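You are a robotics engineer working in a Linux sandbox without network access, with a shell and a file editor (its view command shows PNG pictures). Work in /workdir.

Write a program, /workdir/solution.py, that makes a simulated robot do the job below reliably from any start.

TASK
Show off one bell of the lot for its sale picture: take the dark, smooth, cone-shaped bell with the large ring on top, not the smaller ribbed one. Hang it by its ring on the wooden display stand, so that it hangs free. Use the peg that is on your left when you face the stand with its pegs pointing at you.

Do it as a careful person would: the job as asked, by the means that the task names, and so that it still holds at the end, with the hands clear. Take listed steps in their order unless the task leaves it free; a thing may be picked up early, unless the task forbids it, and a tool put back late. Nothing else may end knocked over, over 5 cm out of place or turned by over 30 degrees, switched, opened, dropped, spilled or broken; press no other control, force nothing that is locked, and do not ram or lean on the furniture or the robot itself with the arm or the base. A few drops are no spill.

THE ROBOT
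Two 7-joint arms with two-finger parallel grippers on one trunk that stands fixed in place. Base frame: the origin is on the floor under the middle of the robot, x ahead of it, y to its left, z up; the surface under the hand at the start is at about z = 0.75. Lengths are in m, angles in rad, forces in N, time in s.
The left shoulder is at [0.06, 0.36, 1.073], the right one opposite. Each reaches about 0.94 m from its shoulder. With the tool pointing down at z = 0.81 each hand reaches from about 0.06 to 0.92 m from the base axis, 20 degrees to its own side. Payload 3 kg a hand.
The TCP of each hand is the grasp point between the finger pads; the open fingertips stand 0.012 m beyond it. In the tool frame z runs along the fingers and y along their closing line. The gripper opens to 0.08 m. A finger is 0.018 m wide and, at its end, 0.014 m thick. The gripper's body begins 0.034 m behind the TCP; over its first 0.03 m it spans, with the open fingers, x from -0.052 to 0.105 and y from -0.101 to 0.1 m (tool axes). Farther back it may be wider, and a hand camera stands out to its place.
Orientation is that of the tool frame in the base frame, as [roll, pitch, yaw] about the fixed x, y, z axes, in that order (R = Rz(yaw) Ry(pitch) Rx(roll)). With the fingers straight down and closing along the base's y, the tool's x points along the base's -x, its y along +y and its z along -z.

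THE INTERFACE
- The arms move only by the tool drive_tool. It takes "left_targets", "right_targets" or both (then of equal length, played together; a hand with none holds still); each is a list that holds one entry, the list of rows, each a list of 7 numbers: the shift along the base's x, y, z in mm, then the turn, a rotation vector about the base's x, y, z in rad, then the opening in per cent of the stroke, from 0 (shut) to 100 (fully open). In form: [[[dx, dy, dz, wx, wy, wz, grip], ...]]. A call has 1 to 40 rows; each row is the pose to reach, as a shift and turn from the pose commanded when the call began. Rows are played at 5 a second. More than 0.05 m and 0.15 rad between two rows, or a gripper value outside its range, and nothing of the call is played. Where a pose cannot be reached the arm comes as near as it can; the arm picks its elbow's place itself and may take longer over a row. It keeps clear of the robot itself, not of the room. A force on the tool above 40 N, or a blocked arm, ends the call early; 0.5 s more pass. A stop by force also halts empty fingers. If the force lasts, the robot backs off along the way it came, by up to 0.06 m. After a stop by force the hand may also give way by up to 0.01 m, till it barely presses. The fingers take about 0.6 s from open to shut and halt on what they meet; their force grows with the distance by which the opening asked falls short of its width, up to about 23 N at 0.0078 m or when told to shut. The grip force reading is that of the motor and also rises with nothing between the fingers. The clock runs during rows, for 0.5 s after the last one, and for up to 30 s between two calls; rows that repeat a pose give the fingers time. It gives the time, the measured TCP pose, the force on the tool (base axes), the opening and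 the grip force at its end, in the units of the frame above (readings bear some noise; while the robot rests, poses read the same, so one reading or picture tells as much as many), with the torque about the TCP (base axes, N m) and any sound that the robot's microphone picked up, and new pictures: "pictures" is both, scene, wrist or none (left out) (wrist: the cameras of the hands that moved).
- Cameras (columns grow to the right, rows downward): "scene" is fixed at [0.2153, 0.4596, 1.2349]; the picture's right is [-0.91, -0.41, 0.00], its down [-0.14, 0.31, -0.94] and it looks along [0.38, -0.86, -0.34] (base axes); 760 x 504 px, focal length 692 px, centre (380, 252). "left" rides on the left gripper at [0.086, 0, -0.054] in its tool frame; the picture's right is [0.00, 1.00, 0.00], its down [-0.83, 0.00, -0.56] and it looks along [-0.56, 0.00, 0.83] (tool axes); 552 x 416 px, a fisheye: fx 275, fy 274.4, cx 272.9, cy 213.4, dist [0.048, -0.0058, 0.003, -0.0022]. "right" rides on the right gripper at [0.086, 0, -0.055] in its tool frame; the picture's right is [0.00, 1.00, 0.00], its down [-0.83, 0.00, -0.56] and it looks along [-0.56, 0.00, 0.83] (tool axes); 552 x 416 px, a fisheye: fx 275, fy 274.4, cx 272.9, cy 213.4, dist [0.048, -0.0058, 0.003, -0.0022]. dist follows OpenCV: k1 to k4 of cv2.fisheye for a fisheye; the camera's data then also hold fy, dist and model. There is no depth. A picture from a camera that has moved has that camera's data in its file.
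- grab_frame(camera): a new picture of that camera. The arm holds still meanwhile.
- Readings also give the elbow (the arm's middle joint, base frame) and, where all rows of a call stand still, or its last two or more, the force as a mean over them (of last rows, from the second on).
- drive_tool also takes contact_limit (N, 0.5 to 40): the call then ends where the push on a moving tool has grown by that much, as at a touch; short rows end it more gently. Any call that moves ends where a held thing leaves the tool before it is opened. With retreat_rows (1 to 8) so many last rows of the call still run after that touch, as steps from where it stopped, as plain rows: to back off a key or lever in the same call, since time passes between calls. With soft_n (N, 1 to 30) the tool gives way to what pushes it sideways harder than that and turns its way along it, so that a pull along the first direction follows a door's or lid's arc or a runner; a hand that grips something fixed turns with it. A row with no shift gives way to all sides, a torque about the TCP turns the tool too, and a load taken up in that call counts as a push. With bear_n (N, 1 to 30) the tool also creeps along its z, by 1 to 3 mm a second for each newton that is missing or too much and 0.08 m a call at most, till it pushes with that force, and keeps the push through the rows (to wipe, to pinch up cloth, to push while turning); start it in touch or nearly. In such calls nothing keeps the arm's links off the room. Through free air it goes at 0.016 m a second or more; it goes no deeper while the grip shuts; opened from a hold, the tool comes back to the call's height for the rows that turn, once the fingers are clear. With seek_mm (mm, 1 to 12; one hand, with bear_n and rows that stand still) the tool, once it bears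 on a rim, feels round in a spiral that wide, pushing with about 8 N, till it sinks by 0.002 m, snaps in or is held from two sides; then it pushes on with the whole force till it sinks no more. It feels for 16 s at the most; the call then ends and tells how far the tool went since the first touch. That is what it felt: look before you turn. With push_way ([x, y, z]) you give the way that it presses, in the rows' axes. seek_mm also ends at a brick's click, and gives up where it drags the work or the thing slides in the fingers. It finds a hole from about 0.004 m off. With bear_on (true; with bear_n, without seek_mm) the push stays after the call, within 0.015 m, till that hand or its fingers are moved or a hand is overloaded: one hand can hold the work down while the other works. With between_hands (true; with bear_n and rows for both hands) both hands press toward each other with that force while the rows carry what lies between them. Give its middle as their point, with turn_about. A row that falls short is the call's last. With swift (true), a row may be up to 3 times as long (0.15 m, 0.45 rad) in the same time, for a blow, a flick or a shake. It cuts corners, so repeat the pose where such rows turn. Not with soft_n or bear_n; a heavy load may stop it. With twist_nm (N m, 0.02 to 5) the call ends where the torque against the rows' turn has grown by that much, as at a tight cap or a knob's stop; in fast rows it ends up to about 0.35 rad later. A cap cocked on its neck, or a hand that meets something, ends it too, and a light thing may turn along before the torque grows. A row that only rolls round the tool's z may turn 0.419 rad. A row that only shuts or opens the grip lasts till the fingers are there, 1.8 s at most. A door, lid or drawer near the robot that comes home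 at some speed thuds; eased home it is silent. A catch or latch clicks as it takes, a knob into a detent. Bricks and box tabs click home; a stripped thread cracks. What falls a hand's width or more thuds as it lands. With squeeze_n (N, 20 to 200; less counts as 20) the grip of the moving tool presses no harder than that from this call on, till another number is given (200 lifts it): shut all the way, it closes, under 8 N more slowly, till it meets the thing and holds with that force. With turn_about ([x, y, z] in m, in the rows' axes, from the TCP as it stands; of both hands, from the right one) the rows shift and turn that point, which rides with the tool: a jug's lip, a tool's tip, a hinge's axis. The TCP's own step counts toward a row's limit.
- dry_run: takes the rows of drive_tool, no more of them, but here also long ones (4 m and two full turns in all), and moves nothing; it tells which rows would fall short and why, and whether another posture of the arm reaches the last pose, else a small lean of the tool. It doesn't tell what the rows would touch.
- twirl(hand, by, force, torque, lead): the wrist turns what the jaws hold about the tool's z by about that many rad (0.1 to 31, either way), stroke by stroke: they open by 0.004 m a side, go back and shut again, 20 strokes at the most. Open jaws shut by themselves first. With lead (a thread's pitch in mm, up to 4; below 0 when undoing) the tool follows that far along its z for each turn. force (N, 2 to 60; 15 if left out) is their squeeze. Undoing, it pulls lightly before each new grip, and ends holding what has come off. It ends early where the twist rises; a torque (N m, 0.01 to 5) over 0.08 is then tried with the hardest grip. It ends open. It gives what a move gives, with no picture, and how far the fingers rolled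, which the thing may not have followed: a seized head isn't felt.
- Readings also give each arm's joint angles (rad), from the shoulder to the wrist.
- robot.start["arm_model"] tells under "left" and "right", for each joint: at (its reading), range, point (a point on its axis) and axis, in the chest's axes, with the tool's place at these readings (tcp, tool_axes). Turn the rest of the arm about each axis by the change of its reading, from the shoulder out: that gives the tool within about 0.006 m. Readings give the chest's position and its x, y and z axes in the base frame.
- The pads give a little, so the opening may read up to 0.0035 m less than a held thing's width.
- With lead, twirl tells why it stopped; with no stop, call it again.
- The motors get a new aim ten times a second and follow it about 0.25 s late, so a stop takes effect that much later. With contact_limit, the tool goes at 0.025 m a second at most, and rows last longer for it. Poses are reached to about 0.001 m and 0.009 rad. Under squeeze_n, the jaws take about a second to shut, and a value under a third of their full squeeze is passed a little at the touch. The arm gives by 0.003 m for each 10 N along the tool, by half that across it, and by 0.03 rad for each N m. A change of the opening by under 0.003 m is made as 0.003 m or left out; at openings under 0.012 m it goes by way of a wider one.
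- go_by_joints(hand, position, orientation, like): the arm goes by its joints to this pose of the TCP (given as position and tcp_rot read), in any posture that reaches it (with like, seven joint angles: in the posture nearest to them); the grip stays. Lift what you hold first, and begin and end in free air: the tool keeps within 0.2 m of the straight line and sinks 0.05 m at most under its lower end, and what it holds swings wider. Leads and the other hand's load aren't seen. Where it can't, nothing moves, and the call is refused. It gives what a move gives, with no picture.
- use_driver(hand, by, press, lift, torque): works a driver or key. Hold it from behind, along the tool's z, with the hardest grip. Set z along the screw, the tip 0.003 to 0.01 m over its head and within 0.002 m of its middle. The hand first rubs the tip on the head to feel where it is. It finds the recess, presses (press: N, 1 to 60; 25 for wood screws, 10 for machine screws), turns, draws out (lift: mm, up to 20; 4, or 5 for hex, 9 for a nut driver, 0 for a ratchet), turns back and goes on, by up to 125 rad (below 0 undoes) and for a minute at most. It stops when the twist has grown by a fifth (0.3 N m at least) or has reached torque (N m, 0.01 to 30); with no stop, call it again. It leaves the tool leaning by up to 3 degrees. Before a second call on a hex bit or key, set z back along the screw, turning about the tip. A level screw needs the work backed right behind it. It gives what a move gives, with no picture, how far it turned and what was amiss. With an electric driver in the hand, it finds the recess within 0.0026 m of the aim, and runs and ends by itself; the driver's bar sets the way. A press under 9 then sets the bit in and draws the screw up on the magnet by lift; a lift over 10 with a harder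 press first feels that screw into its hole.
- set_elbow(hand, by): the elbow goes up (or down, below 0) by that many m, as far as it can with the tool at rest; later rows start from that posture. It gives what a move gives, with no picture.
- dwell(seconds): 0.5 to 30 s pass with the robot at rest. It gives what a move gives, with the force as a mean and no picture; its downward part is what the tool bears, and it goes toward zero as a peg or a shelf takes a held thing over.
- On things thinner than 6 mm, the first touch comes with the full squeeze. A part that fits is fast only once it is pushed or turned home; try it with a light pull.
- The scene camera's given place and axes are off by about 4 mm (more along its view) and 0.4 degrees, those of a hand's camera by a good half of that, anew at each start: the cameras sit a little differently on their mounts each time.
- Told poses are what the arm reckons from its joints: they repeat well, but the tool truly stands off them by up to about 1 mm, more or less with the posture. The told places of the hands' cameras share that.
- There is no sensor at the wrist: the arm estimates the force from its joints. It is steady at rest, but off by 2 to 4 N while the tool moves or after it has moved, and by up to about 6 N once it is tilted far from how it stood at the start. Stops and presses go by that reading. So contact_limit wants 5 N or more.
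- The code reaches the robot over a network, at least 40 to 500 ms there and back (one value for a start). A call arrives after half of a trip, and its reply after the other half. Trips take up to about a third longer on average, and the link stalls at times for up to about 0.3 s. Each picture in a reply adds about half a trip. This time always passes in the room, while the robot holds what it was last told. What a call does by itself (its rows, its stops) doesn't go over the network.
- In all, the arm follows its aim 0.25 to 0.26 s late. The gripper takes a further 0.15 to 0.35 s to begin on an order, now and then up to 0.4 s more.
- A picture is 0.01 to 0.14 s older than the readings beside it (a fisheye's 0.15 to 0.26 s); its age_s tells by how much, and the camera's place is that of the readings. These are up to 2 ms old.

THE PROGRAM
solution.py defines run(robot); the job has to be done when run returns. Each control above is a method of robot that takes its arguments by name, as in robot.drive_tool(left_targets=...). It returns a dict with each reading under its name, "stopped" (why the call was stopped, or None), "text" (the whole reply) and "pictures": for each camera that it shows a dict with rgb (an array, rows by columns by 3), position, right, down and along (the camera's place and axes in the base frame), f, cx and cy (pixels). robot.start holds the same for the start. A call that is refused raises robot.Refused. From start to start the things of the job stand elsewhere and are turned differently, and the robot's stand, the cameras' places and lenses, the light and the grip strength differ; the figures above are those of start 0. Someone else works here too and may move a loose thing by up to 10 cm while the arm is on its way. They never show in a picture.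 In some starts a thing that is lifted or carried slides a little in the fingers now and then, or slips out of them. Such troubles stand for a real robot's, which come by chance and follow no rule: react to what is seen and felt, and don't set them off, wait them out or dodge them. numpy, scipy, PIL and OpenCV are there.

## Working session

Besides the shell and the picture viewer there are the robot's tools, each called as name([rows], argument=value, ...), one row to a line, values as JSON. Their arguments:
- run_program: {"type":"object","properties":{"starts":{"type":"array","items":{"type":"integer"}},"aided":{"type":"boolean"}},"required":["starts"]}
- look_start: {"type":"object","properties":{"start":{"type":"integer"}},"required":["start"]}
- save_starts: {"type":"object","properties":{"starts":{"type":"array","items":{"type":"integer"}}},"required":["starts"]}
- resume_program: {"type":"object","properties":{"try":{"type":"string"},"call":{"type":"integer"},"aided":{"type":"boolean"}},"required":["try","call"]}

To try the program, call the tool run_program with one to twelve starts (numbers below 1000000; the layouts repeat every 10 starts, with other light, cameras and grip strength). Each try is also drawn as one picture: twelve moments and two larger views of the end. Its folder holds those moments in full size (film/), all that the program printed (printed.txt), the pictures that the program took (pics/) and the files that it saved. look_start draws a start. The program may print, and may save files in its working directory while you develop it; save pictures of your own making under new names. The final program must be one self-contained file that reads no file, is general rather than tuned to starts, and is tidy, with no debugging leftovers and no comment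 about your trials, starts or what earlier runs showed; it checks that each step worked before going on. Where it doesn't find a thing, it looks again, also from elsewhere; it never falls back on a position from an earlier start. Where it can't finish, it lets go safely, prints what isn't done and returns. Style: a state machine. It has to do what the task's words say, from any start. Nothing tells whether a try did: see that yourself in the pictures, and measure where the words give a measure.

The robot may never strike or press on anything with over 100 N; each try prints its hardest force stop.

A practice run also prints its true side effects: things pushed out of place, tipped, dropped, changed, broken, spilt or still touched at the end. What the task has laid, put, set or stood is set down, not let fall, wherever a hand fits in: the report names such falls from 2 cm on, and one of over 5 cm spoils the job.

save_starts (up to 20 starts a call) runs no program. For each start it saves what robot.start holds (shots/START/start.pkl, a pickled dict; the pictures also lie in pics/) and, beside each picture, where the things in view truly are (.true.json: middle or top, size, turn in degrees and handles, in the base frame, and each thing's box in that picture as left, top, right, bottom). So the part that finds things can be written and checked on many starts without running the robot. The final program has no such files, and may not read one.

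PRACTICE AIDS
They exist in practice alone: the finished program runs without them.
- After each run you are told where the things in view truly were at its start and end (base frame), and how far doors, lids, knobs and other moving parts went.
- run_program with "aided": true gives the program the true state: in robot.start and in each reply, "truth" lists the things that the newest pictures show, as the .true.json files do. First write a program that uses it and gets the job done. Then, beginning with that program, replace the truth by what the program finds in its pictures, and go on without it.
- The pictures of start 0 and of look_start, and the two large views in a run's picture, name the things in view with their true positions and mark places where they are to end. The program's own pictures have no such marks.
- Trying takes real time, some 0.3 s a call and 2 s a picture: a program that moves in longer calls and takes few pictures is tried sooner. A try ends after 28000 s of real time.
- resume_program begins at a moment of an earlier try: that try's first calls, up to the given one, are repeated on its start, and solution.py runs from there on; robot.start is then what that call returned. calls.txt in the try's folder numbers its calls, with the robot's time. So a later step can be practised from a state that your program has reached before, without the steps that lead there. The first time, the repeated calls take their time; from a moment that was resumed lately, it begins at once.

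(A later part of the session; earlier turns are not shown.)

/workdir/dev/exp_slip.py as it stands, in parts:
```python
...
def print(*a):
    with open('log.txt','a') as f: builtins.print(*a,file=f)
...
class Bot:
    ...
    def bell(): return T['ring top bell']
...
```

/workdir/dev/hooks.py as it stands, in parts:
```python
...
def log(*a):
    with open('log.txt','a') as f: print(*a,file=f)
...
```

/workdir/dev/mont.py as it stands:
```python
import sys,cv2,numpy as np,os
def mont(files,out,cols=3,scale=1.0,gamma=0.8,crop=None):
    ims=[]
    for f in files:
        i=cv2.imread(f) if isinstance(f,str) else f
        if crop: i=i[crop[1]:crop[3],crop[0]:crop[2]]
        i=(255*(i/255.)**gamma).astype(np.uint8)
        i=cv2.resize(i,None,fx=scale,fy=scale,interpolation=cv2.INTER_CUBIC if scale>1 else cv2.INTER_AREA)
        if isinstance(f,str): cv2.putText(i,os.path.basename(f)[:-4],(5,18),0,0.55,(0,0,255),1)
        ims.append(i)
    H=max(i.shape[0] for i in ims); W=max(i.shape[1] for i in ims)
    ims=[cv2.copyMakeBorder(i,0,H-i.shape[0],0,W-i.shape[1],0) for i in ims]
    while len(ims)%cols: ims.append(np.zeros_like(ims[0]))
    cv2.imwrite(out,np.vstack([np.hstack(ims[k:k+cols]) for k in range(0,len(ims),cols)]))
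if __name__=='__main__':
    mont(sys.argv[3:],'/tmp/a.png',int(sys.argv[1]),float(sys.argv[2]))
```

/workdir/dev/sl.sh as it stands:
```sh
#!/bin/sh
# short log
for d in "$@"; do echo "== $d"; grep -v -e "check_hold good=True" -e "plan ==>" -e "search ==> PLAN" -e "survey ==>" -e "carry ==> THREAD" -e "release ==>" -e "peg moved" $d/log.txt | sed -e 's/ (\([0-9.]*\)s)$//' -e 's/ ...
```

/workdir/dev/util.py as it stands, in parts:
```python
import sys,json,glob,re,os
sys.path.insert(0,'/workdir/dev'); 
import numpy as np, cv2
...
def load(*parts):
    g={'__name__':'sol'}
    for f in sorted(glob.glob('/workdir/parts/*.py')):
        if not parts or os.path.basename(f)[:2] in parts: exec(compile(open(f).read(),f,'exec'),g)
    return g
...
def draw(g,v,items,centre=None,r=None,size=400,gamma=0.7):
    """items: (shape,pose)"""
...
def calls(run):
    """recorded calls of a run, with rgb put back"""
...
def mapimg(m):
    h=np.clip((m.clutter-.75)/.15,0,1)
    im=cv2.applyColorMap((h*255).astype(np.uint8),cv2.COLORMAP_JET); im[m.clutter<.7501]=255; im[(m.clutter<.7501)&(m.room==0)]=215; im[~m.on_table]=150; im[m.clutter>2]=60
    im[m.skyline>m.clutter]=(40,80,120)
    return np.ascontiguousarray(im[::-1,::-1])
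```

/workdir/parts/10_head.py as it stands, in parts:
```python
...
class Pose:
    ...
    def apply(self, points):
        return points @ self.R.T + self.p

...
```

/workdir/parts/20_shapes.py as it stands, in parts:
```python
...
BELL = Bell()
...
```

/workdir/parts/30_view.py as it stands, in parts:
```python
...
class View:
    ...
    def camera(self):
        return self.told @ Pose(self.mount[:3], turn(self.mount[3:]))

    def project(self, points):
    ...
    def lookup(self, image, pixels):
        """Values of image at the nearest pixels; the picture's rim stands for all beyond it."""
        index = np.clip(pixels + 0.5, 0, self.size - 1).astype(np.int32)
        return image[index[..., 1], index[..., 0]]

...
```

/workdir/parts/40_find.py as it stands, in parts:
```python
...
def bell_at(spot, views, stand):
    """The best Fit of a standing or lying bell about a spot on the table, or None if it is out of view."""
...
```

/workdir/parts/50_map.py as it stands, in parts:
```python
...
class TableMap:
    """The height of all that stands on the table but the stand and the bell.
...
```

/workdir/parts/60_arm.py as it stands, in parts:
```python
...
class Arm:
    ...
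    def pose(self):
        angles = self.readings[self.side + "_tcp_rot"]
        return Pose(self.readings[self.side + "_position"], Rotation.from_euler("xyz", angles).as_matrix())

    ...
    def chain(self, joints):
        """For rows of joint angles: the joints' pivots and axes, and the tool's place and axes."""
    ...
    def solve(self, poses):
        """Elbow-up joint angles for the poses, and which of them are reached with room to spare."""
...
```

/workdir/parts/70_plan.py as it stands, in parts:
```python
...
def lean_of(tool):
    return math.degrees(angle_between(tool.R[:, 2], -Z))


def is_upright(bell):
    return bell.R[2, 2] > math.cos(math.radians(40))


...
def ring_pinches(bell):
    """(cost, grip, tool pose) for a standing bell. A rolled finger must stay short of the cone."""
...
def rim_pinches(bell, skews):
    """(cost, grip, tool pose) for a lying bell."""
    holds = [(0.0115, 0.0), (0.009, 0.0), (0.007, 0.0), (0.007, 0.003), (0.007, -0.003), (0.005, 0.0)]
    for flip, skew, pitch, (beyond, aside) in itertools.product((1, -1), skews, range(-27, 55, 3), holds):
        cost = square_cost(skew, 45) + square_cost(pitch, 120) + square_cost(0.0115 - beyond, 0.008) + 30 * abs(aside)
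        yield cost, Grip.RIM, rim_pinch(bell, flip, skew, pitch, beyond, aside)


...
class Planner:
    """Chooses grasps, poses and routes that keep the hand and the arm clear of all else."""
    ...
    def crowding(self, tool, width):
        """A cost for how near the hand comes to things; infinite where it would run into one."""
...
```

run_program(starts=[3,11,12,13,14,15], aided=true)

```text
start 3: the program ran to its end; ended at 2113 s after 771 calls; force stops 0; side effects: none; picture: runs/017_start3/film.png
truly, at the start (base frame, m): ring top bell middle [0.843, 0.142, 0.774], turned 69.0 degrees; left peg of the display stand top [0.504, 0.054, 0.939], turned -24.0 degrees; ball can lid middle [0.729, 0.535, 0.957], turned -55.0 degrees; small chain bell middle [0.676, -0.131, 0.756], turned to -0.2 degrees (shut 0.0, open 360.0); medium chain bell middle [0.75, -0.153, 0.757], turned to -1.3 degrees (shut 0.0, open 360.0); tennis ball middle [0.73, 0.533, 0.918], turned -90.0 degrees; makeup brush middle [0.74, -0.37, 0.766], turned -10.0 degrees; bead chain middle [0.792, -0.227, 0.758], turned -90.0 degrees; large chain bell middle [0.783, -0.176, 0.759], turned to 0.3 degrees (shut 0.0, open 360.0); mini cow bell clip jaw middle [0.772, -0.086, 0.793], turned to -0.0 degrees (shut 0.0, open 32.0); mini cow bell clip middle [0.777, -0.085, 0.787], turned to -0.6 degrees (shut -55.0, open 55.0); postal scale middle [0.58, -0.48, 0.759], turned -90.0 degrees; brass turtle middle [0.583, 0.311, 0.757], turned -50.0 degrees; mini cow bell clip jaw middle [0.754, -0.049, 0.793], turned to -0.0 degrees (shut 0.0, open 32.0); flower handle bell middle [0.819, -0.118, 0.804], turned -86.0 degrees; mini cow bell clip middle [0.759, -0.048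, 0.787], turned to -0.6 degrees (shut -55.0, open 55.0)
truly, at the end (base frame, m): ring top bell middle [0.782, 0.18, 0.763], turned 122.0 degrees; left peg of the display stand top [0.504, 0.054, 0.939], turned -24.0 degrees; postal scale tare button middle [0.494, -0.535, 0.769], slid to -0.0 (shut 0.0, open 0.002); ball can lid middle [0.729, 0.535, 0.957], turned -55.0 degrees; large poly bag middle [0.563, 0.444, 0.752]; postal scale middle [0.58, -0.48, 0.759], turned -90.0 degrees; pen middle [0.515, -0.625, 0.755], turned -30.0 degrees; tennis ball middle [0.73, 0.533, 0.918], turned -90.0 degrees; brass turtle middle [0.583, 0.311, 0.757], turned -50.0 degrees
truly, parts that move: small chain bell turns from 0 (shut) to 360 (open) degrees: -0.2 at the start, -0.2 to -0.2 on the way, -0.2 at the end; medium chain bell turns from 0 (shut) to 360 (open) degrees: -1.3 at the start, -1.3 to -1.3 on the way, -1.3 at the end; large chain bell turns from 0 (shut) to 360 (open) degrees: 0.3 at the start, 0.3 to 0.3 on the way, 0.3 at the end; mini cow bell clip jaw turns from 0 (shut) to 32 (open) degrees: -0 at the start, -0 to -0 on the way, -0 at the end; mini cow bell clip turns from -55 (shut) to 55 (open) degrees: -0.6 at the start, -0.6 to -0.6 on the way, -0.6 at the end; mini cow bell clip jaw turns from 0 (shut) to 32 (open) degrees: -0 at the start, -0 to -0 on the way, -0 at the end; mini cow bell clip turns from -55 (shut) to 55 (open) degrees: -0.6 at the start, -0.6 to -0.6 on the way, -0.6 at the end; tiny chain bell turns from 0 (shut) to 360 (open) degrees: 0 at the start, 0 to 0 on the way, 0 at the end
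Not done: the bell does not hang on the left peg, because the bell with the large ring was not found.

start 11: the program ran to its end; ended at 500 s after 195 calls; force stops 0; side effects: none; picture: runs/017_start11/film.png
truly, at the start (base frame, m): ring top bell middle [0.902, 0.158, 0.774], turned 83.0 degrees; left peg of the display stand top [0.578, -0.152, 0.939], turned 114.0 degrees; display stand middle [0.556, -0.107, 0.849], turned 114.0 degrees; tiny string bell middle [0.613, 0.154, 0.761], turned to 0.1 degrees (shut 0.0, open 360.0); tiny chain bell middle [0.625, 0.017, 0.756], turned to 0.0 degrees (shut 0.0, open 360.0); postal scale middle [0.58, -0.43, 0.759], turned -90.0 degrees; postal scale tare button middle [0.494, -0.485, 0.769], slid to -0.0 (shut 0.0, open 0.002); brass turtle middle [0.583, 0.361, 0.757], turned -50.0 degrees; small string bell middle [0.74, 0.215, 0.764], turned to -3.0 degrees (shut 0.0, open 360.0); small chain bell clapper middle [0.663, -0.084, 0.753], turned to 0.0 degrees (shut -26.0, open 26.0); mini cow bell clip jaw middle [0.754, 0.001, 0.793], turned to -0.0 degrees (shut 0.0, open 32.0); small chain bell middle [0.676, -0.081, 0.756], turned to -0.2 degrees (shut 0.0, open 360.0)
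truly, at the end (base frame, m): ring top bell middle [0.925, 0.12, 0.758], turned 33.0 degrees; left peg of the display stand top [0.578, -0.152, 0.939], turned 114.0 degrees; postal scale tare button middle [0.494, -0.485, 0.769], slid to -0.0 (shut 0.0, open 0.002); pen middle [0.515, -0.575, 0.755], turned -30.0 degrees; large poly bag middle [0.563, 0.494, 0.752]; postal scale middle [0.58, -0.43, 0.759], turned -90.0 degrees; ball can lid middle [0.729, 0.585, 0.957], turned -55.0 degrees; brass turtle middle [0.583, 0.361, 0.757], turned -50.0 degrees; tennis ball middle [0.73, 0.583, 0.918], turned -90.0 degrees
truly, parts that move: tiny string bell turns from 0 (shut) to 360 (open) degrees: 0.1 at the start, 0.1 to 0.1 on the way, 0.1 at the end; tiny chain bell turns from 0 (shut) to 360 (open) degrees: 0 at the start, 0 to 0 on the way, 0 at the end; postal scale tare button slides from 0 (shut) to 2 (open) mm: -0 at the start, -0 to -0 on the way, -0 at the end; small string bell turns from 0 (shut) to 360 (open) degrees: -3 at the start, -3 to -3 on the way, -3 at the end; small chain bell clapper turns from -26 (shut) to 26 (open) degrees: 0 at the start, 0 to 0 on the way, 0 at the end; mini cow bell clip jaw turns from 0 (shut) to 32 (open) degrees: -0 at the start, -0 to -0 on the way, -0 at the end; small chain bell turns from 0 (shut) to 360 (open) degrees: -0.2 at the start, -0.2 to -0.2 on the way, -0.2 at the end; mini cow bell clip jaw turns from 0 (shut) to 32 (open) degrees: -0 at the start, -0 to -0 on the way, -0 at the end
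Not done: the bell does not hang on the left peg, because the hand cannot get at the bell.

start 12: the program ran to its end; ended at 120 s after 64 calls; force stops 0; side effects: none; picture: runs/017_start12/film.png
truly, at the start (base frame, m): ring top bell middle [0.743, 0.054, 0.774], turned 94.0 degrees; left peg of the display stand top [0.434, -0.011, 0.939], turned 47.0 degrees; display stand middle [0.467, 0.027, 0.849], turned 47.0 degrees; tiny string bell middle [0.613, 0.104, 0.761], turned to 0.1 degrees (shut 0.0, open 360.0); brass turtle middle [0.583, 0.311, 0.757], turned -50.0 degrees; postal scale middle [0.58, -0.48, 0.759], turned -90.0 degrees; small string bell middle [0.74, 0.165, 0.764], turned to -3.0 degrees (shut 0.0, open 360.0); small chain bell clapper middle [0.663, -0.134, 0.753], turned to 0.0 degrees (shut -26.0, open 26.0); postal scale tare button middle [0.494, -0.535, 0.769], slid to -0.0 (shut 0.0, open 0.002); tiny chain bell middle [0.625, -0.033, 0.756], turned to 0.0 degrees (shut 0.0, open 360.0); small chain bell middle [0.676, -0.131, 0.756], turned to -0.2 degrees (shut 0.0, open 360.0); mini cow bell clip jaw middle [0.754, -0.049, 0.793], turned to -0.0 degrees (shut 0.0, open 32.0); totem pole bell middle [0.817, 0.049, 0.802], turned -69.0 degrees; medium chain bell clapper middle [0.736, -0.155, 0.754], turned to 0.0 degrees (shut -25.0, open 25.0); ribbed bell middle [0.755, -0.003, 0.766], turned -42.0 degrees; mini cow bell clip middle [0.759, -0.048, 0.787], turned to -0.6 degrees (shut -55.0, open 55.0)
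truly, at the end (base frame, m): ring top bell middle [0.433, -0.01, 0.922], turned -132.0 degrees; left peg of the display stand top [0.434, -0.011, 0.939], turned 47.0 degrees; postal scale tare button middle [0.494, -0.535, 0.769], slid to -0.0 (shut 0.0, open 0.002); ball can lid middle [0.729, 0.535, 0.957], turned -55.0 degrees; large poly bag middle [0.563, 0.444, 0.752]; postal scale middle [0.58, -0.48, 0.759], turned -90.0 degrees; tennis ball middle [0.73, 0.533, 0.918], turned -90.0 degrees; pen middle [0.515, -0.625, 0.755], turned -30.0 degrees; brass turtle middle [0.583, 0.311, 0.757], turned -50.0 degrees
truly, parts that move: tiny string bell turns from 0 (shut) to 360 (open) degrees: 0.1 at the start, 0.1 to 0.1 on the way, 0.1 at the end; small string bell turns from 0 (shut) to 360 (open) degrees: -3 at the start, -3 to -3 on the way, -3 at the end; small chain bell clapper turns from -26 (shut) to 26 (open) degrees: 0 at the start, 0 to 0 on the way, 0 at the end; postal scale tare button slides from 0 (shut) to 2 (open) mm: -0 at the start, -0 to -0 on the way, -0 at the end; tiny chain bell turns from 0 (shut) to 360 (open) degrees: 0 at the start, 0 to 0 on the way, 0 at the end; small chain bell turns from 0 (shut) to 360 (open) degrees: -0.2 at the start, -0.2 to -0.2 on the way, -0.2 at the end; mini cow bell clip jaw turns from 0 (shut) to 32 (open) degrees: -0 at the start, -0 to -0 on the way, -0 at the end; medium chain bell clapper turns from -25 (shut) to 25 (open) degrees: 0 at the start, 0 to 0 on the way, 0 at the end
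The bell hangs by its ring on the left peg.

start 13: the program ran to its end; ended at 402 s after 160 calls; force stops 0; side effects: none; picture: runs/017_start13/film.png
truly, at the start (base frame, m): ring top bell middle [0.843, 0.142, 0.774], turned 69.0 degrees; left peg of the display stand top [0.504, 0.054, 0.939], turned -24.0 degrees; brass turtle middle [0.583, 0.311, 0.757], turned -50.0 degrees; ball can lid middle [0.729, 0.535, 0.957], turned -55.0 degrees; small chain bell clapper middle [0.663, -0.134, 0.753], turned to 0.0 degrees (shut -26.0, open 26.0); small chain bell middle [0.676, -0.131, 0.756], turned to -0.2 degrees (shut 0.0, open 360.0); medium chain bell clapper middle [0.736, -0.155, 0.754], turned to 0.0 degrees (shut -25.0, open 25.0); medium chain bell middle [0.75, -0.153, 0.757], turned to -1.3 degrees (shut 0.0, open 360.0); mini cow bell clip jaw middle [0.772, -0.086, 0.793], turned to -0.0 degrees (shut 0.0, open 32.0); tennis ball middle [0.73, 0.533, 0.918], turned -90.0 degrees; bead chain middle [0.792, -0.227, 0.758], turned -90.0 degrees; large chain bell middle [0.783, -0.176, 0.759], turned to 0.3 degrees (shut 0.0, open 360.0); mini cow bell clip middle [0.777, -0.085, 0.787], turned to -0.6 degrees (shut -55.0, open 55.0); large poly bag middle [0.563, 0.444, 0.752]; makeup brush middle [0.74, -0.37, 0.766], turned -10.0 degrees; mini cow bell clip jaw middle [0.754, -0.049, 0.793], turned to -0.0 degrees (shut 0.0, open 32.0)
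truly, at the end (base frame, m): ring top bell middle [0.915, 0.074, 0.774], turned 68.0 degrees; left peg of the display stand top [0.504, 0.054, 0.939], turned -24.0 degrees; postal scale tare button middle [0.494, -0.535, 0.769], slid to -0.0 (shut 0.0, open 0.002); ball can lid middle [0.729, 0.535, 0.957], turned -55.0 degrees; large poly bag middle [0.563, 0.444, 0.752]; postal scale middle [0.58, -0.48, 0.759], turned -90.0 degrees; tennis ball middle [0.73, 0.533, 0.918], turned -90.0 degrees; pen middle [0.515, -0.625, 0.755], turned -30.0 degrees; brass turtle middle [0.583, 0.311, 0.757], turned -50.0 degrees
truly, parts that move: small chain bell clapper turns from -26 (shut) to 26 (open) degrees: 0 at the start, 0 to 0 on the way, 0 at the end; small chain bell turns from 0 (shut) to 360 (open) degrees: -0.2 at the start, -0.2 to -0.2 on the way, -0.2 at the end; medium chain bell clapper turns from -25 (shut) to 25 (open) degrees: 0 at the start, 0 to 0 on the way, 0 at the end; medium chain bell turns from 0 (shut) to 360 (open) degrees: -1.3 at the start, -1.3 to -1.3 on the way, -1.3 at the end; mini cow bell clip jaw turns from 0 (shut) to 32 (open) degrees: -0 at the start, -0 to -0 on the way, -0 at the end; large chain bell turns from 0 (shut) to 360 (open) degrees: 0.3 at the start, 0.3 to 0.3 on the way, 0.3 at the end; mini cow bell clip turns from -55 (shut) to 55 (open) degrees: -0.6 at the start, -0.6 to -0.6 on the way, -0.6 at the end; mini cow bell clip jaw turns from 0 (shut) to 32 (open) degrees: -0 at the start, -0 to -0 on the way, -0 at the end
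Not done: the bell does not hang on the left peg, because the hand cannot get at the bell.

start 14: the program ran to its end; ended at 1764 s after 684 calls; force stops 0; side effects: none; picture: runs/017_start14/film.png
truly, at the start (base frame, m): ring top bell middle [0.895, 0.129, 0.774], turned -90.0 degrees; left peg of the display stand top [0.45, 0.034, 0.939], turned 41.0 degrees; ball can lid middle [0.729, 0.535, 0.957], turned -55.0 degrees; tennis ball middle [0.73, 0.533, 0.918], turned -90.0 degrees; brass turtle middle [0.583, 0.311, 0.757], turned -50.0 degrees; small chain bell middle [0.676, -0.131, 0.756], turned to -0.2 degrees (shut 0.0, open 360.0); mini cow bell clip jaw middle [0.772, -0.086, 0.793], turned to -0.0 degrees (shut 0.0, open 32.0); medium chain bell middle [0.75, -0.153, 0.757], turned to -1.3 degrees (shut 0.0, open 360.0); mini cow bell clip middle [0.777, -0.085, 0.787], turned to -0.6 degrees (shut -55.0, open 55.0); mini cow bell clip jaw middle [0.754, -0.049, 0.793], turned to -0.0 degrees (shut 0.0, open 32.0); large chain bell middle [0.783, -0.176, 0.759], turned to 0.3 degrees (shut 0.0, open 360.0); bead chain middle [0.792, -0.227, 0.758], turned -90.0 degrees; mini cow bell clip middle [0.759, -0.048, 0.787], turned to -0.6 degrees (shut -55.0, open 55.0); flower handle bell middle [0.819, -0.118, 0.804], turned -86.0 degrees; makeup brush middle [0.74, -0.37, 0.766], turned -10.0 degrees; display stand middle [0.487, 0.068, 0.849], turned 41.0 degrees
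truly, at the end (base frame, m): ring top bell middle [0.971, 0.101, 0.76], turned -68.0 degrees; left peg of the display stand top [0.45, 0.034, 0.939], turned 41.0 degrees; postal scale tare button middle [0.494, -0.535, 0.769], slid to -0.0 (shut 0.0, open 0.002); ball can lid middle [0.729, 0.535, 0.957], turned -55.0 degrees; large poly bag middle [0.563, 0.444, 0.752]; postal scale middle [0.58, -0.48, 0.759], turned -90.0 degrees; tennis ball middle [0.73, 0.533, 0.918], turned -90.0 degrees; pen middle [0.515, -0.625, 0.755], turned -30.0 degrees; brass turtle middle [0.583, 0.311, 0.757], turned -50.0 degrees; brass fish middle [0.569, 0.612, 0.757], turned -70.0 degrees
truly, parts that move: small chain bell turns from 0 (shut) to 360 (open) degrees: -0.2 at the start, -0.2 to -0.2 on the way, -0.2 at the end; mini cow bell clip jaw turns from 0 (shut) to 32 (open) degrees: -0 at the start, -0 to -0 on the way, -0 at the end; medium chain bell turns from 0 (shut) to 360 (open) degrees: -1.3 at the start, -1.3 to -1.3 on the way, -1.3 at the end; mini cow bell clip turns from -55 (shut) to 55 (open) degrees: -0.6 at the start, -0.6 to -0.6 on the way, -0.6 at the end; mini cow bell clip jaw turns from 0 (shut) to 32 (open) degrees: -0 at the start, -0 to -0 on the way, -0 at the end; large chain bell turns from 0 (shut) to 360 (open) degrees: 0.3 at the start, 0.3 to 0.3 on the way, 0.3 at the end; mini cow bell clip turns from -55 (shut) to 55 (open) degrees: -0.6 at the start, -0.6 to -0.6 on the way, -0.6 at the end; tiny chain bell turns from 0 (shut) to 360 (open) degrees: 0 at the start, 0 to 0 on the way, 0 at the end
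Not done: the bell does not hang on the left peg, because the bell with the large ring was not found.

start 15: the program ran to its end; ended at 172 s after 84 calls; force stops 0; side effects: none; picture: runs/017_start15/film.png
truly, at the start (base frame, m): ring top bell middle [0.867, -0.264, 0.774], turned -130.0 degrees; left peg of the display stand top [0.461, 0.012, 0.939], turned -7.0 degrees; small string bell middle [0.74, 0.115, 0.764], turned to -3.0 degrees (shut 0.0, open 360.0); tiny string bell middle [0.613, 0.055, 0.761], turned to 0.1 degrees (shut 0.0, open 360.0); brass turtle middle [0.583, 0.261, 0.757], turned -50.0 degrees; display stand middle [0.511, 0.007, 0.849], turned -7.0 degrees; totem pole bell middle [0.817, -0.001, 0.802], turned -69.0 degrees; medium string bell middle [0.856, 0.158, 0.765], turned to -0.1 degrees (shut 0.0, open 360.0); ball can lid middle [0.729, 0.485, 0.957], turned -55.0 degrees; ribbed bell middle [0.755, -0.053, 0.766], turned -42.0 degrees; mini cow bell clip jaw middle [0.754, -0.099, 0.793], turned to -0.0 degrees (shut 0.0, open 32.0); tennis ball middle [0.73, 0.483, 0.918], turned -90.0 degrees; mini cow bell clip middle [0.759, -0.098, 0.787], turned to -0.6 degrees (shut -55.0, open 55.0); tiny chain bell middle [0.625, -0.083, 0.756], turned to 0.0 degrees (shut 0.0, open 360.0); iron frog figurine middle [0.698, 0.39, 0.767], turned -120.0 degrees; large string bell middle [0.923, 0.154, 0.766], turned to -0.2 degrees (shut 0.0, open 360.0)
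truly, at the end (base frame, m): ring top bell middle [0.461, 0.014, 0.922], turned -6.0 degrees; left peg of the display stand top [0.461, 0.012, 0.939], turned -7.0 degrees; postal scale tare button middle [0.494, -0.585, 0.769], slid to -0.0 (shut 0.0, open 0.002); ball can lid middle [0.729, 0.485, 0.957], turned -55.0 degrees; large poly bag middle [0.562, 0.394, 0.752]; tennis ball middle [0.73, 0.483, 0.918], turned -90.0 degrees; postal scale middle [0.58, -0.53, 0.759], turned -90.0 degrees; brass fish middle [0.569, 0.563, 0.757], turned -70.0 degrees; poly bag with a brass fish middle [0.571, 0.564, 0.755]
truly, parts that move: small string bell turns from 0 (shut) to 360 (open) degrees: -3 at the start, -3 to -3 on the way, -3 at the end; tiny string bell turns from 0 (shut) to 360 (open) degrees: 0.1 at the start, 0.1 to 0.1 on the way, 0.1 at the end; medium string bell turns from 0 (shut) to 360 (open) degrees: -0.1 at the start, -0.1 to -0.1 on the way, -0.1 at the end; mini cow bell clip jaw turns from 0 (shut) to 32 (open) degrees: -0 at the start, -0 to -0 on the way, -0 at the end; mini cow bell clip turns from -55 (shut) to 55 (open) degrees: -0.6 at the start, -0.6 to -0.6 on the way, -0.6 at the end; tiny chain bell turns from 0 (shut) to 360 (open) degrees: 0 at the start, 0 to 0 on the way, 0 at the end; large string bell turns from 0 (shut) to 360 (open) degrees: -0.2 at the start, -0.2 to -0.2 on the way, -0.2 at the end; postal scale tare button slides from 0 (shut) to 2 (open) mm: -0 at the start, -0 to -0 on the way, -0 at the end
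The bell hangs by its ring on the left peg.
```

```bash
cd /workdir && for s in 3 11 13 14; do dev/sl.sh runs/017_start$s | grep -v -e 'spot .*None' -e calibrate | cut -c1-140 | head -24; done; dev/sl.sh runs/017_start15 | cut -c1-140
```

```text
== runs/017_start3
[33] inspect spot [0.843 0.141] -> [842.7 141.4 749.6] tilt 0
[33] grasp left RING_EDGES HANG cost 2.41 pick 2.21 pitch 25 roll -12 yaw -39 in [-0.07  0.01  0.13]
[39] grasp left RING_EDGES HANG cost 2.41 pick 2.21 pitch 25 roll -12 yaw -39 in [-0.07  0.01  0.13]
[53] take ==> CARRY t=104 left w=0.0133 TRUE [0.843, 0.142, 0.774] y71 t3
[53] route held: 33 rows, bell low mm 23 35 48 47 38 14 14 15 65 115 153 203 212 212 208 207 154
  [54] STOP stopped in row 4 (left hand): the held thing left the tool
  dropped near [0.81  0.175 0.825] w 0.0123
[54] carry raised Dropped: the bell slipped out of the fingers
[56] recover ==> SEARCH t=110 left w=0.0224 TRUE [0.84, 0.089, 0.759] y-18 t105
[68] inspect spot [0.847 0.101] -> [850.1 110.  764. ] tilt 104
[68] grasp left RIM LIE cost 4.49 pick 4.49 pitch -24 roll -0 yaw 105 in [-0.02  0.06  0.14]
[73] grasp left RIM LIE cost 4.49 pick 4.49 pitch -24 roll -0 yaw 105 in [-0.02  0.06  0.14]
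[83] grasp left RIM LIE cost 4.64 pick 4.64 pitch -24 roll -0 yaw 105 in [-0.02  0.06  0.14]
[96] take ==> SET_DOWN t=205 left w=0.0273 TRUE [0.841, 0.085, 0.759] y-8 t105
[96] route held: 34 rows, bell low mm 35 105 105 60 63 63 39 14 14 22 22 14 14 14 14 14 17
  [97] STOP stopped in row 6 (left hand): the held thing left the tool
  dropped near [0.807 0.147 0.853] w 0.0227
[97] set_down raised Dropped: the bell slipped out of the fingers
[99] recover ==> SEARCH t=211 left w=0.0329 TRUE [0.782, 0.18, 0.763] y122 t95
[119] propped_bell_at 0.44 [762.  159.8 767.1] tilt 113
[126] propped_bell_at 0.55 [802.6 192.3 765.5] tilt 97
[150] propped_bell_at 0.27 [ 487.6 -551.7  759.9] tilt 25
[157] propped_bell_at 0.27 [ 487.2 -551.6  760.2] tilt 25
== runs/017_start11
[36] inspect spot [0.901 0.157] -> [902.3 156.9 748.6] tilt 1
[36] grasp left RING_EDGES HANG cost 1.65 pick 1.51 pitch -24 roll -0 yaw -178 in [-0.    0.    0.07]
[48] take ==> CARRY t=83 left w=0.0137 TRUE [0.902, 0.158, 0.774] y83 t0
[48] route held: 30 rows, bell low mm 32 58 63 62 47 14 14 14 14 26 54 104 154 203 179
  [49] STOP stopped in row 4 (left hand): the held thing left the tool
  dropped near [0.866 0.194 0.848] w 0.011
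[49] carry raised Dropped: the bell slipped out of the fingers
[51] recover ==> SEARCH t=89 left w=0.0213 TRUE [0.925, 0.12, 0.758] y33 t107
[66] inspect spot [0.917 0.131] -> [913.  139.  763.6] tilt 106
[66] grasp None
[71] grasp None
[80] grasp None
[80] setback the hand cannot get at the bell
[94] inspect spot [0.917 0.131] -> [912.8 139.1 763.8] tilt 106
[94] grasp None
[99] grasp None
[108] grasp None
[108] setback the hand cannot get at the bell
[122] inspect spot [0.917 0.132] -> [912.8 138.9 763.7] tilt 106
[122] grasp None
[127] grasp None
[136] grasp None
[136] setback the hand cannot get at the bell
== runs/017_start13
[33] inspect spot [0.843 0.142] -> [843.2 141.8 749.7] tilt 0
[33] grasp left RING_EDGES HANG cost 2.41 pick 2.22 pitch 25 roll -12 yaw -40 in [-0.07  0.02  0.13]
[39] grasp left RING_EDGES HANG cost 2.08 pick 2.05 pitch 15 roll -0 yaw -37 in [-0.   -0.    0.07]
[47] setback the bell was not where it had been seen
[47] take ==> SEARCH t=89 left w=0.0366 TRUE [0.915, 0.074, 0.774] y68 t0
[59] inspect spot [0.915 0.074] -> [914.8  74.1 749.8] tilt 1
[59] grasp None
[64] grasp None
[73] grasp None
[73] setback the hand cannot get at the bell
[87] inspect spot [0.916 0.074] -> [914.8  74.2 750.1] tilt 1
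[87] grasp None
[92] grasp None
[101] grasp None
[101] setback the hand cannot get at the bell
[115] inspect spot [0.915 0.074] -> [915.2  74.3 749.8] tilt 1
[115] grasp None
[120] grasp None
[129] grasp None
[129] setback the hand cannot get at the bell
[143] inspect spot [0.915 0.074] -> [914.8  74.2 750. ] tilt 1
[143] grasp None
[148] grasp None
== runs/017_start14
[33] inspect spot [0.894 0.129] -> [895.  128.8 749.4] tilt 1
[33] grasp left RING_EDGES HANG cost 4.41 pick 4.25 pitch -29 roll 0 yaw -163 in [ 0.   -0.    0.07]
[39] grasp left RING_EDGES HANG cost 3.49 pick 3.33 pitch -29 roll 0 yaw -163 in [ 0.   -0.    0.07]
[51] check_hold good=False ring [4.2 0.5 4. ] rim [-14.6   0.4  36.5] axis [ 0.5   0.   -0.87] hole [-0.  1.  0.] w 0.0039
[53] setback the fingers did not get a good hold of the bell
[53] take ==> SEARCH t=96 left w=0.0359 TRUE [0.898, 0.129, 0.774] y-158 t0
[67] inspect spot [0.899 0.129] -> [898.  129.3 749.9] tilt 1
[67] grasp left RING_EDGES HANG cost 2.58 pick 2.21 pitch -20 roll 21 yaw 100 in [-0.03  0.02  0.06]
[72] grasp left RING_EDGES HANG cost 2.83 pick 2.30 pitch -10 roll 21 yaw 94 in [-0.03 -0.    0.07]
[87] check_hold good=False ring [ 2.  -1.7  1.4] rim [-7.5  0.6 37.7] axis [ 0.25 -0.06 -0.97] hole [-0.01  1.   -0.06] w 0.0044
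[89] setback the fingers did not get a good hold of the bell
[89] take ==> SEARCH t=178 left w=0.0364 TRUE [0.913, 0.133, 0.774] y-86 t0
[102] inspect spot [0.913 0.133] -> [912.2 132.6 749.6] tilt 1
[102] grasp None
[108] grasp None
[117] grasp left RING_EDGES HANG cost 4.69 pick 4.15 pitch -34 roll -0 yaw 177 in [0.   0.   0.07]
[128] take ==> CARRY t=263 left w=0.0138 TRUE [0.913, 0.133, 0.774] y-86 t0
[128] route held: 32 rows, bell low mm 21 49 59 57 52 40 15 14 14 14 24 33 83 84 105 156
  [129] STOP stopped in row 4 (left hand): the held thing left the tool
  dropped near [0.886 0.158 0.846] w 0.0117
[129] carry raised Dropped: the bell slipped out of the fingers
[131] recover ==> SEARCH t=268 left w=0.0216 TRUE [0.971, 0.101, 0.76] y-68 t100
[178] propped_bell_at 0.43 [761.1 158.3 768. ] tilt 112
== runs/017_start15
[28] calibrate left stand [511.3   6.1 749.9] tilt 0 mount [ 1.8  1.2 -4.3  3.2  4.2  0.7]
[36] calibrate right stand [509.6   5.4 750. ] tilt 0 mount [ 0.5  0.1  2.5  4.1 -1.9 -1.3]
[42] inspect spot [ 0.867 -0.265] -> [ 865.2 -264.8  748.3] tilt 1
[42] grasp right RING_EDGES HANG cost 0.58 pick 0.57 pitch 9 roll 0 yaw -37 in [-0.01  0.01  0.07]
[48] setback the bell was not where it had been seen
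[48] take ==> SEARCH t=97 right w=0.0365 TRUE [0.825, -0.323, 0.774] y-133 t0
[61] inspect spot [ 0.823 -0.324] -> [ 823.1 -323.5  747.7] tilt 0
[61] grasp right RING_EDGES HANG cost 0.46 pick 0.45 pitch 10 roll -0 yaw -42 in [-0.   -0.    0.07]
[72] take ==> CARRY t=144 right w=0.0139 TRUE [0.825, -0.323, 0.774] y-133 t0
[72] route held: 31 rows, bell low mm 24 29 14 14 14 14 14 14 14 14 30 80 130 180 206 156
[78] thread ==> RELEASE t=157 right w=0.0139 TRUE [0.461, 0.014, 0.922] y-6 t1
[83] hanging_bell 1.00 [1.   1.   0.98] depth 25.9 miss [ 0.  -0.2 -1.7]
[83] verify ==> DONE t=165 right w=0.0359 TRUE [0.461, 0.014, 0.922] y-6 t0
[84] finish DONE
```

```bash
cd /workdir && dev/sl.sh runs/017_start3 | sed -n 20,60p | grep -e 'spot \[0.7[6-9][0-9 ] 0.[12]' -e 'spot \[0.8[0-9 ]* 0.[12]' | cut -c1-100; cat > /tmp/a1.py <<'E'
import sys; sys.path.insert(0,'/workdir/dev')
from util import *
def someviews(g,run,lo,hi):
    C=calls(run); R=dict(C[0][2]); arms={s:g['Arm'](None,s,R) for s in('left','right')}; V=[]; T={}
    L=open(f'/workdir/runs/{run}/log.txt').read()
    for m in re.finditer(r'calibrate (\w+) .*mount \[(.*)\]',L): arms[m[1]].mount[:]=np.array(m[2].split(),float)/1000
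    for k,(name,kw,rep) in enumerate(C[:hi+1]):
        if isinstance(rep,tuple): continue
        for t in rep.get('truth',[]) or []: T[t['name']]=t
        if name=='grab_frame':
            if k<lo: continue
            a=arms.get(kw['camera']); p=rep['pictures'][a.side]; p['rgb']=cv2.imread(p['file'])[:,:,::-1].copy()
            v=g['View'](p,a.mount,a.pose,a.width); v.side=a.side; v.call=k; v.file=p['file']; v.truth=dict(T); V.append(v)
        elif name!='dry_run': R.update(rep)
    m=re.findall(r'calibrate \w+ stand \[(.*?)\]',L)[0]; st=T['display stand']
    stand=g['Pose'](np.array(m.split(),float)/1000,g['turn'](np.radians(st['yaw'])*g['Z']))
    return arms,V,T,stand
E
sed -n '/^def someviews/,$p' /tmp/a1.py >> dev/util.py
cat > /tmp/a1.py <<'E'
import sys; sys.path.insert(0,'/workdir/dev')
from util import *
g=load(); arms,V,T,stand=someviews(g,sys.argv[1],int(sys.argv[2]),int(sys.argv[3]))
p=np.array(T['ring top bell']['centre']); ims=[]
for v in V:
    c=v.project(p); d=np.linalg.norm(v.camera.p-p)
    if v.lookup(v.usable,c): ims.append(draw(g,v,[],c,float(sys.argv[4])*275/d,300)); cv2.putText(ims[-1],str(v.call),(5,20),0,.6,(0,0,255),2)
mont(ims[:10],'/tmp/a.png',5,1,1)
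E
python /tmp/a1.py 017_start3 99 127 0.06
```

```text
[119] inspect spot [0.766 0.164] -> None
[126] inspect spot [0.795 0.187] -> None
[266] inspect spot [0.797 0.187] -> None
[311] inspect spot [0.874 0.236] -> None
[319] inspect spot [0.859 0.196] -> None
[375] inspect spot [0.767 0.166] -> None
```

View /tmp/a.png

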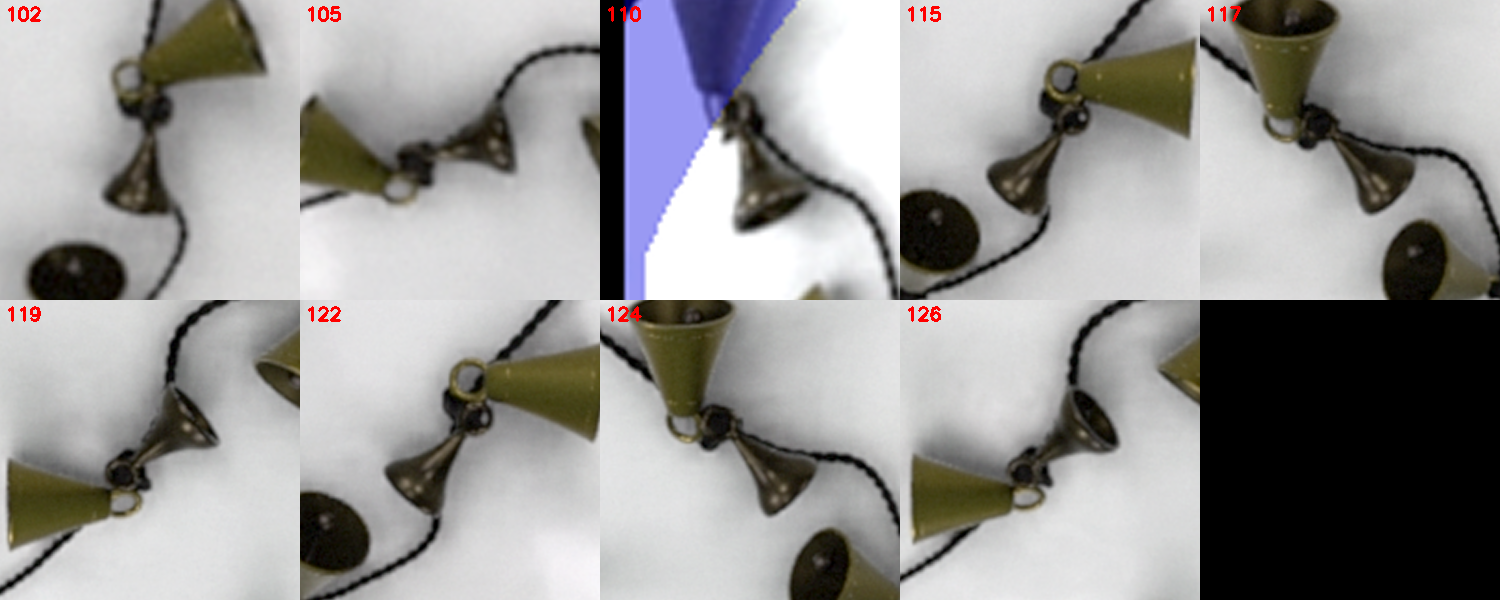

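```bash
cd /workdir && cat > /tmp/a4.py <<'E'
import sys,time; sys.path.insert(0,'/workdir/dev')
from util import *
np.set_printoptions(precision=2,suppress=True,linewidth=200)
g=load(); run=sys.argv[1]; L=open(f'/workdir/runs/{run}/log.txt').read(); seen=[]
for m in re.finditer(r'\[(\d+)\] inspect spot \[(.*?)\]',L):
    k=int(m[1]); p=np.array(m[2].split(),float)
    if k<100 or any(np.linalg.norm(p-q)<.004 for q in seen): continue
    seen.append(p)
    arms,V,T,stand=someviews(g,run,k-8,k); vs=V[-3:]; s=np.r_[p,.75]
    f=g['bell_at'](s,vs,stand)
    if f is None: continue
    dk=g['is_dark'](f.pose.apply(g['BELL'].BODY_MIDDLE),vs)
    q=g['propped_bell_at'](s,vs,stand)
    print(k,p,'dark' if dk else '',*['%s tilt %.0f'%(x.support,np.degrees(np.arccos(x.pose.R[2,2]))) for x in (f,q)],'TRUE' if np.linalg.norm(np.array(T['ring top bell']['centre'])-s)<.03 else '')
E
python /tmp/a4.py 017_start3
```

```text
112 [0.81 0.53]  [0.04 0.12 0.14] tilt 99 [0.08 0.28 0.33] tilt 69 
119 [0.77 0.16] dark [0.22 0.34 0.33] tilt 108 [0.3  0.59 0.66] tilt 115 TRUE
126 [0.8  0.19] dark [0.77 0.37 0.14] tilt 101 [0.87 0.37 0.01] tilt 96 TRUE
150 [ 0.49 -0.55] dark [0.18 0.17 0.35] tilt 2 [0.26 0.36 0.12] tilt 25 
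157 [ 0.49 -0.55] dark [0.17 0.29 0.03] tilt 1 [0.26 0.36 0.12] tilt 26 
174 [0.94 0.22]  [0.22 0.31 0.39] tilt 2 [0.33 0.65 0.87] tilt 49 
193 [0.6  0.11] dark [0.54 0.29 0.49] tilt 108 [0.56 0.26 0.49] tilt 105 
202 [0.47 0.71]  [0.07 0.19 0.01] tilt 107 [0.1  0.31 0.35] tilt 132 
209 [0.73 0.17] dark [0.39 0.27 0.1 ] tilt 101 [0.32 0.55 0.41] tilt 9 
227 [ 0.49 -0.59]  [0.16 0.42 0.04] tilt 105 [0.23 0.59 0.18] tilt 108 
235 [ 0.76 -0.  ] dark [0.26 0.17 0.1 ] tilt 2 [0.18 0.44 0.36] tilt 71 
243 [ 0.54 -0.62]  [0.14 0.42 0.06] tilt 105 [0.24 0.5  0.14] tilt 99 
258 [ 0.83 -0.13] dark [0.37 0.37 0.26] tilt 1 [0.46 0.31 0.14] tilt 12 
276 [ 0.77 -0.16]  [0.17 0.36 0.27] tilt 2 [0.29 0.33 0.46] tilt 97 
294 [0.83 0.53]  [0.02 0.07 0.02] tilt 0 [0.06 0.27 0.42] tilt 77 
311 [0.87 0.24] dark [0.27 0.1  0.38] tilt 103 [0.3  0.83 0.43] tilt 124 
319 [0.86 0.2 ] dark [0.29 0.2  0.14] tilt 1 [0.3  0.31 0.  ] tilt 105 
339 [ 0.48 -0.58]  [0.18 0.32 0.04] tilt 105 [0.22 0.51 0.18] tilt 102 
347 [ 0.54 -0.62]  [0.14 0.42 0.1 ] tilt 107 [0.2  0.43 0.31] tilt 118 
355 [ 0.5 -0.6]  [0.2  0.39 0.05] tilt 111 [0.19 0.44 0.5 ] tilt 103 
383 [0.95 0.23] dark [0.24 0.32 0.42] tilt 2 [0.34 0.79 0.85] tilt 126 
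392 [ 0.81 -0.4 ] dark [0.3  0.53 0.02] tilt 2 [0.38 0.54 0.58] tilt 15 
451 [0.48 0.71]  [0.12 0.24 0.  ] tilt 112 [0.12 0.32 0.4 ] tilt 129 
506 [ 0.53 -0.61]  [0.21 0.28 0.12] tilt 104 [0.2  0.53 0.37] tilt 119 
548 [ 0.78 -0.17]  [0.45 0.09 0.24] tilt 110 [0.37 0.36 0.66] tilt 107 
588 [0.95 0.22]  [0.23 0.31 0.38] tilt 2 [0.31 0.82 0.87] tilt 124 
603 [0.87 0.23] dark [0.23 0.15 0.38] tilt 101 [0.26 0.83 0.33] tilt 123 
622 [ 0.8  -0.37] dark [0.26 0.41 0.47] tilt 1 [0.32 0.63 0.48] tilt 85 
630 [ 0.48 -0.58]  [0.09 0.35 0.08] tilt 107 [0.11 0.49 0.14] tilt 131 
637 [ 0.67 -0.55] dark [0.21 0.25 0.  ] tilt 1 [0.24 0.42 0.18] tilt 14 
663 [ 0.83 -0.14] dark [0.28 0.28 0.18] tilt 2 [0.3  0.44 0.09] tilt 21 
681 [0.83 0.53]  [0.02 0.09 0.  ] tilt 1 [0.03 0.09 0.01] tilt 127 
717 [ 0.75 -0.15]  [0.32 0.35 0.3 ] tilt 109 [0.43 0.63 0.41] tilt 104 
725 [ 0.55 -0.62]  [0.13 0.34 0.06] tilt 104 [0.15 0.62 0.32] tilt 114 
734 [0.77 0.17] dark [0.21 0.38 0.23] tilt 110 [0.29 0.59 0.42] tilt 90 TRUE
753 [0.95 0.22]  [0.21 0.33 0.38] tilt 1 [0.27 0.89 0.69] tilt 105 
762 [0.73 0.46]  [0.29 0.38 0.  ] tilt 1 [0.31 0.45 0.  ] tilt 19 
769 [0.76 0.17] dark [0.21 0.33 0.3 ] tilt 105 [0.32 0.57 0.37] tilt 114 TRUE
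```

```bash
cd /workdir && cat > /tmp/a7.py <<'E'
import sys,time; sys.path.insert(0,'/workdir/dev')
from util import *
g=load(); globals().update({k:v for k,v in g.items() if not k.startswith('__')})
np.set_printoptions(precision=3,suppress=True,linewidth=200)
ims=[]
for run,k,ki in (('017_start13',73,59),('017_start11',80,66)):
    arms,V,T,stand=someviews(g,run,0,k); c=np.array(T['ring top bell']['centre'])
    vs=[v for v in V if v.call<=ki][-3:]
    fit=max((bell_at(np.r_[c[:2]+d,.75],vs,stand) for d in ([0,0],[-.008,.01])),key=bell_score); bell=fit.pose
    m=TableMap(V[-26:],stand,bell); P=Planner(list(arms.values()),m); arm=arms['left']
    pickle.dump((bell.p,bell.R,stand.p,stand.R,{k:v for k,v in m.__dict__.items() if k!='stand'}),open(f'/tmp/{run}.pkl','wb'))
    print(run,bell.p,'dist',np.linalg.norm(bell.apply(BELL.RING_MIDDLE if is_upright(bell) else BELL.RIM_MIDDLE)-arm.shoulder))
    pins=list(ring_pinches(bell) if is_upright(bell) else rim_pinches(bell,range(-42,43,14)))
    j,ok=arm.solve([p[2] for p in pins]); _,_,pp,RR=arm.chain(j); conv=np.linalg.norm(pp-[p[2].p for p in pins],axis=1)<.002
    cr=np.array([P.crowding(p[2],p[1].opening) for p in pins])
    print(len(pins),'reach',ok.sum(),'converged',conv.sum(),'clear',np.isfinite(cr).sum(),'both',(ok&np.isfinite(cr)).sum(),(conv&np.isfinite(cr)).sum())
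    for i in np.where(conv)[0][::max(1,conv.sum()//8)]: print('  ',pins[i][1].name,j[i],cr[i],'lean %.0f'%lean_of(pins[i][2]))
    im=mapimg(m); u=((np.array([1.24,.9])-bell.p[:2])/.004).astype(int); cv2.circle(im,(u[1],u[0]),4,(0,0,0),1)
    ims.append(cv2.resize(im[u[0]-35:u[0]+75,u[1]-60:u[1]+60],None,fx=5,fy=5,interpolation=0))
# greatest reach
j=np.array([[0,1.2,0,j4,0,j6,0] for j4 in np.arange(.3,.8,.02) for j6 in np.arange(1.5,3.1,.02)]); d=np.linalg.norm(arm.chain(j)[2]-arm.shoulder,axis=1); print(d.max(),j[d.argmax()])
cv2.imwrite('/tmp/a.png',np.hstack(ims))
E
python /tmp/a7.py
```

```text
017_start13 [0.915 0.074 0.75 ] dist 0.9455291539355367
2278 reach 2 converged 44 clear 723 both 0 0
   RING_EDGES [ 0.304  1.588  0.064  0.467  0.028  0.321 -3.266] inf lean 44
   RING_EDGES [ 0.178  1.61   0.503  0.503  0.221  0.276 -3.574] inf lean 52
   RING_EDGES [ 0.255  1.588  0.223  0.466  0.067  0.354 -3.548] inf lean 44
   RING_EDGES [ 0.469  1.57  -0.45   0.643 -0.065  0.047 -3.163] inf lean 55
   RING_EDGES [ 0.465  1.625 -0.517  0.468 -0.226  0.31  -2.676] inf lean 52
   RING_EDGES [ 0.348  1.587 -0.089  0.467 -0.036  0.33  -3.528] inf lean 44
   RING_EDGES [ 0.302  1.581  0.071  0.566  0.012  0.081 -3.726] inf lean 52
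   RING_EDGES [ 0.262  1.555  0.191  0.568  0.077  0.202 -2.966] inf lean 48
   RING_FACES [ 0.411  1.55  -0.266  0.539 -0.153  0.325 -2.277] inf lean 45
017_start11 [0.913 0.139 0.764] dist 0.9350604164106868
2352 reach 39 converged 131 clear 273 both 0 0
   RIM [0.008 1.646 0.665 0.458 0.34  0.637 1.69 ] inf lean 54
   RIM [ 0.067  1.493  0.416  0.697  0.323  0.387 -4.208] inf lean 45
   RIM [-0.007  1.558  0.646  0.707  0.368  0.275 -4.455] inf lean 54
   RIM [ 0.166  1.48   0.207  0.687  0.148  0.345 -3.678] inf lean 39
   RIM [ 0.106  1.441  0.324  0.829  0.165  0.164 -3.796] inf lean 45
   RIM [ 0.017  1.53   0.574  0.819  0.103  0.003 -3.979] inf lean 54
   RIM [ 0.247  1.468  0.024  0.716  0.015  0.276 -3.199] inf lean 39
   RIM [ 0.24   1.432  0.04   0.839  0.016  0.085 -3.213] inf lean 45
   RIM [ 0.228  1.514  0.075  0.777 -0.001 -0.091 -3.233] inf lean 54
0.8191816756926241 [0.  1.2 0.  0.3 0.  1.5 0. ]
```

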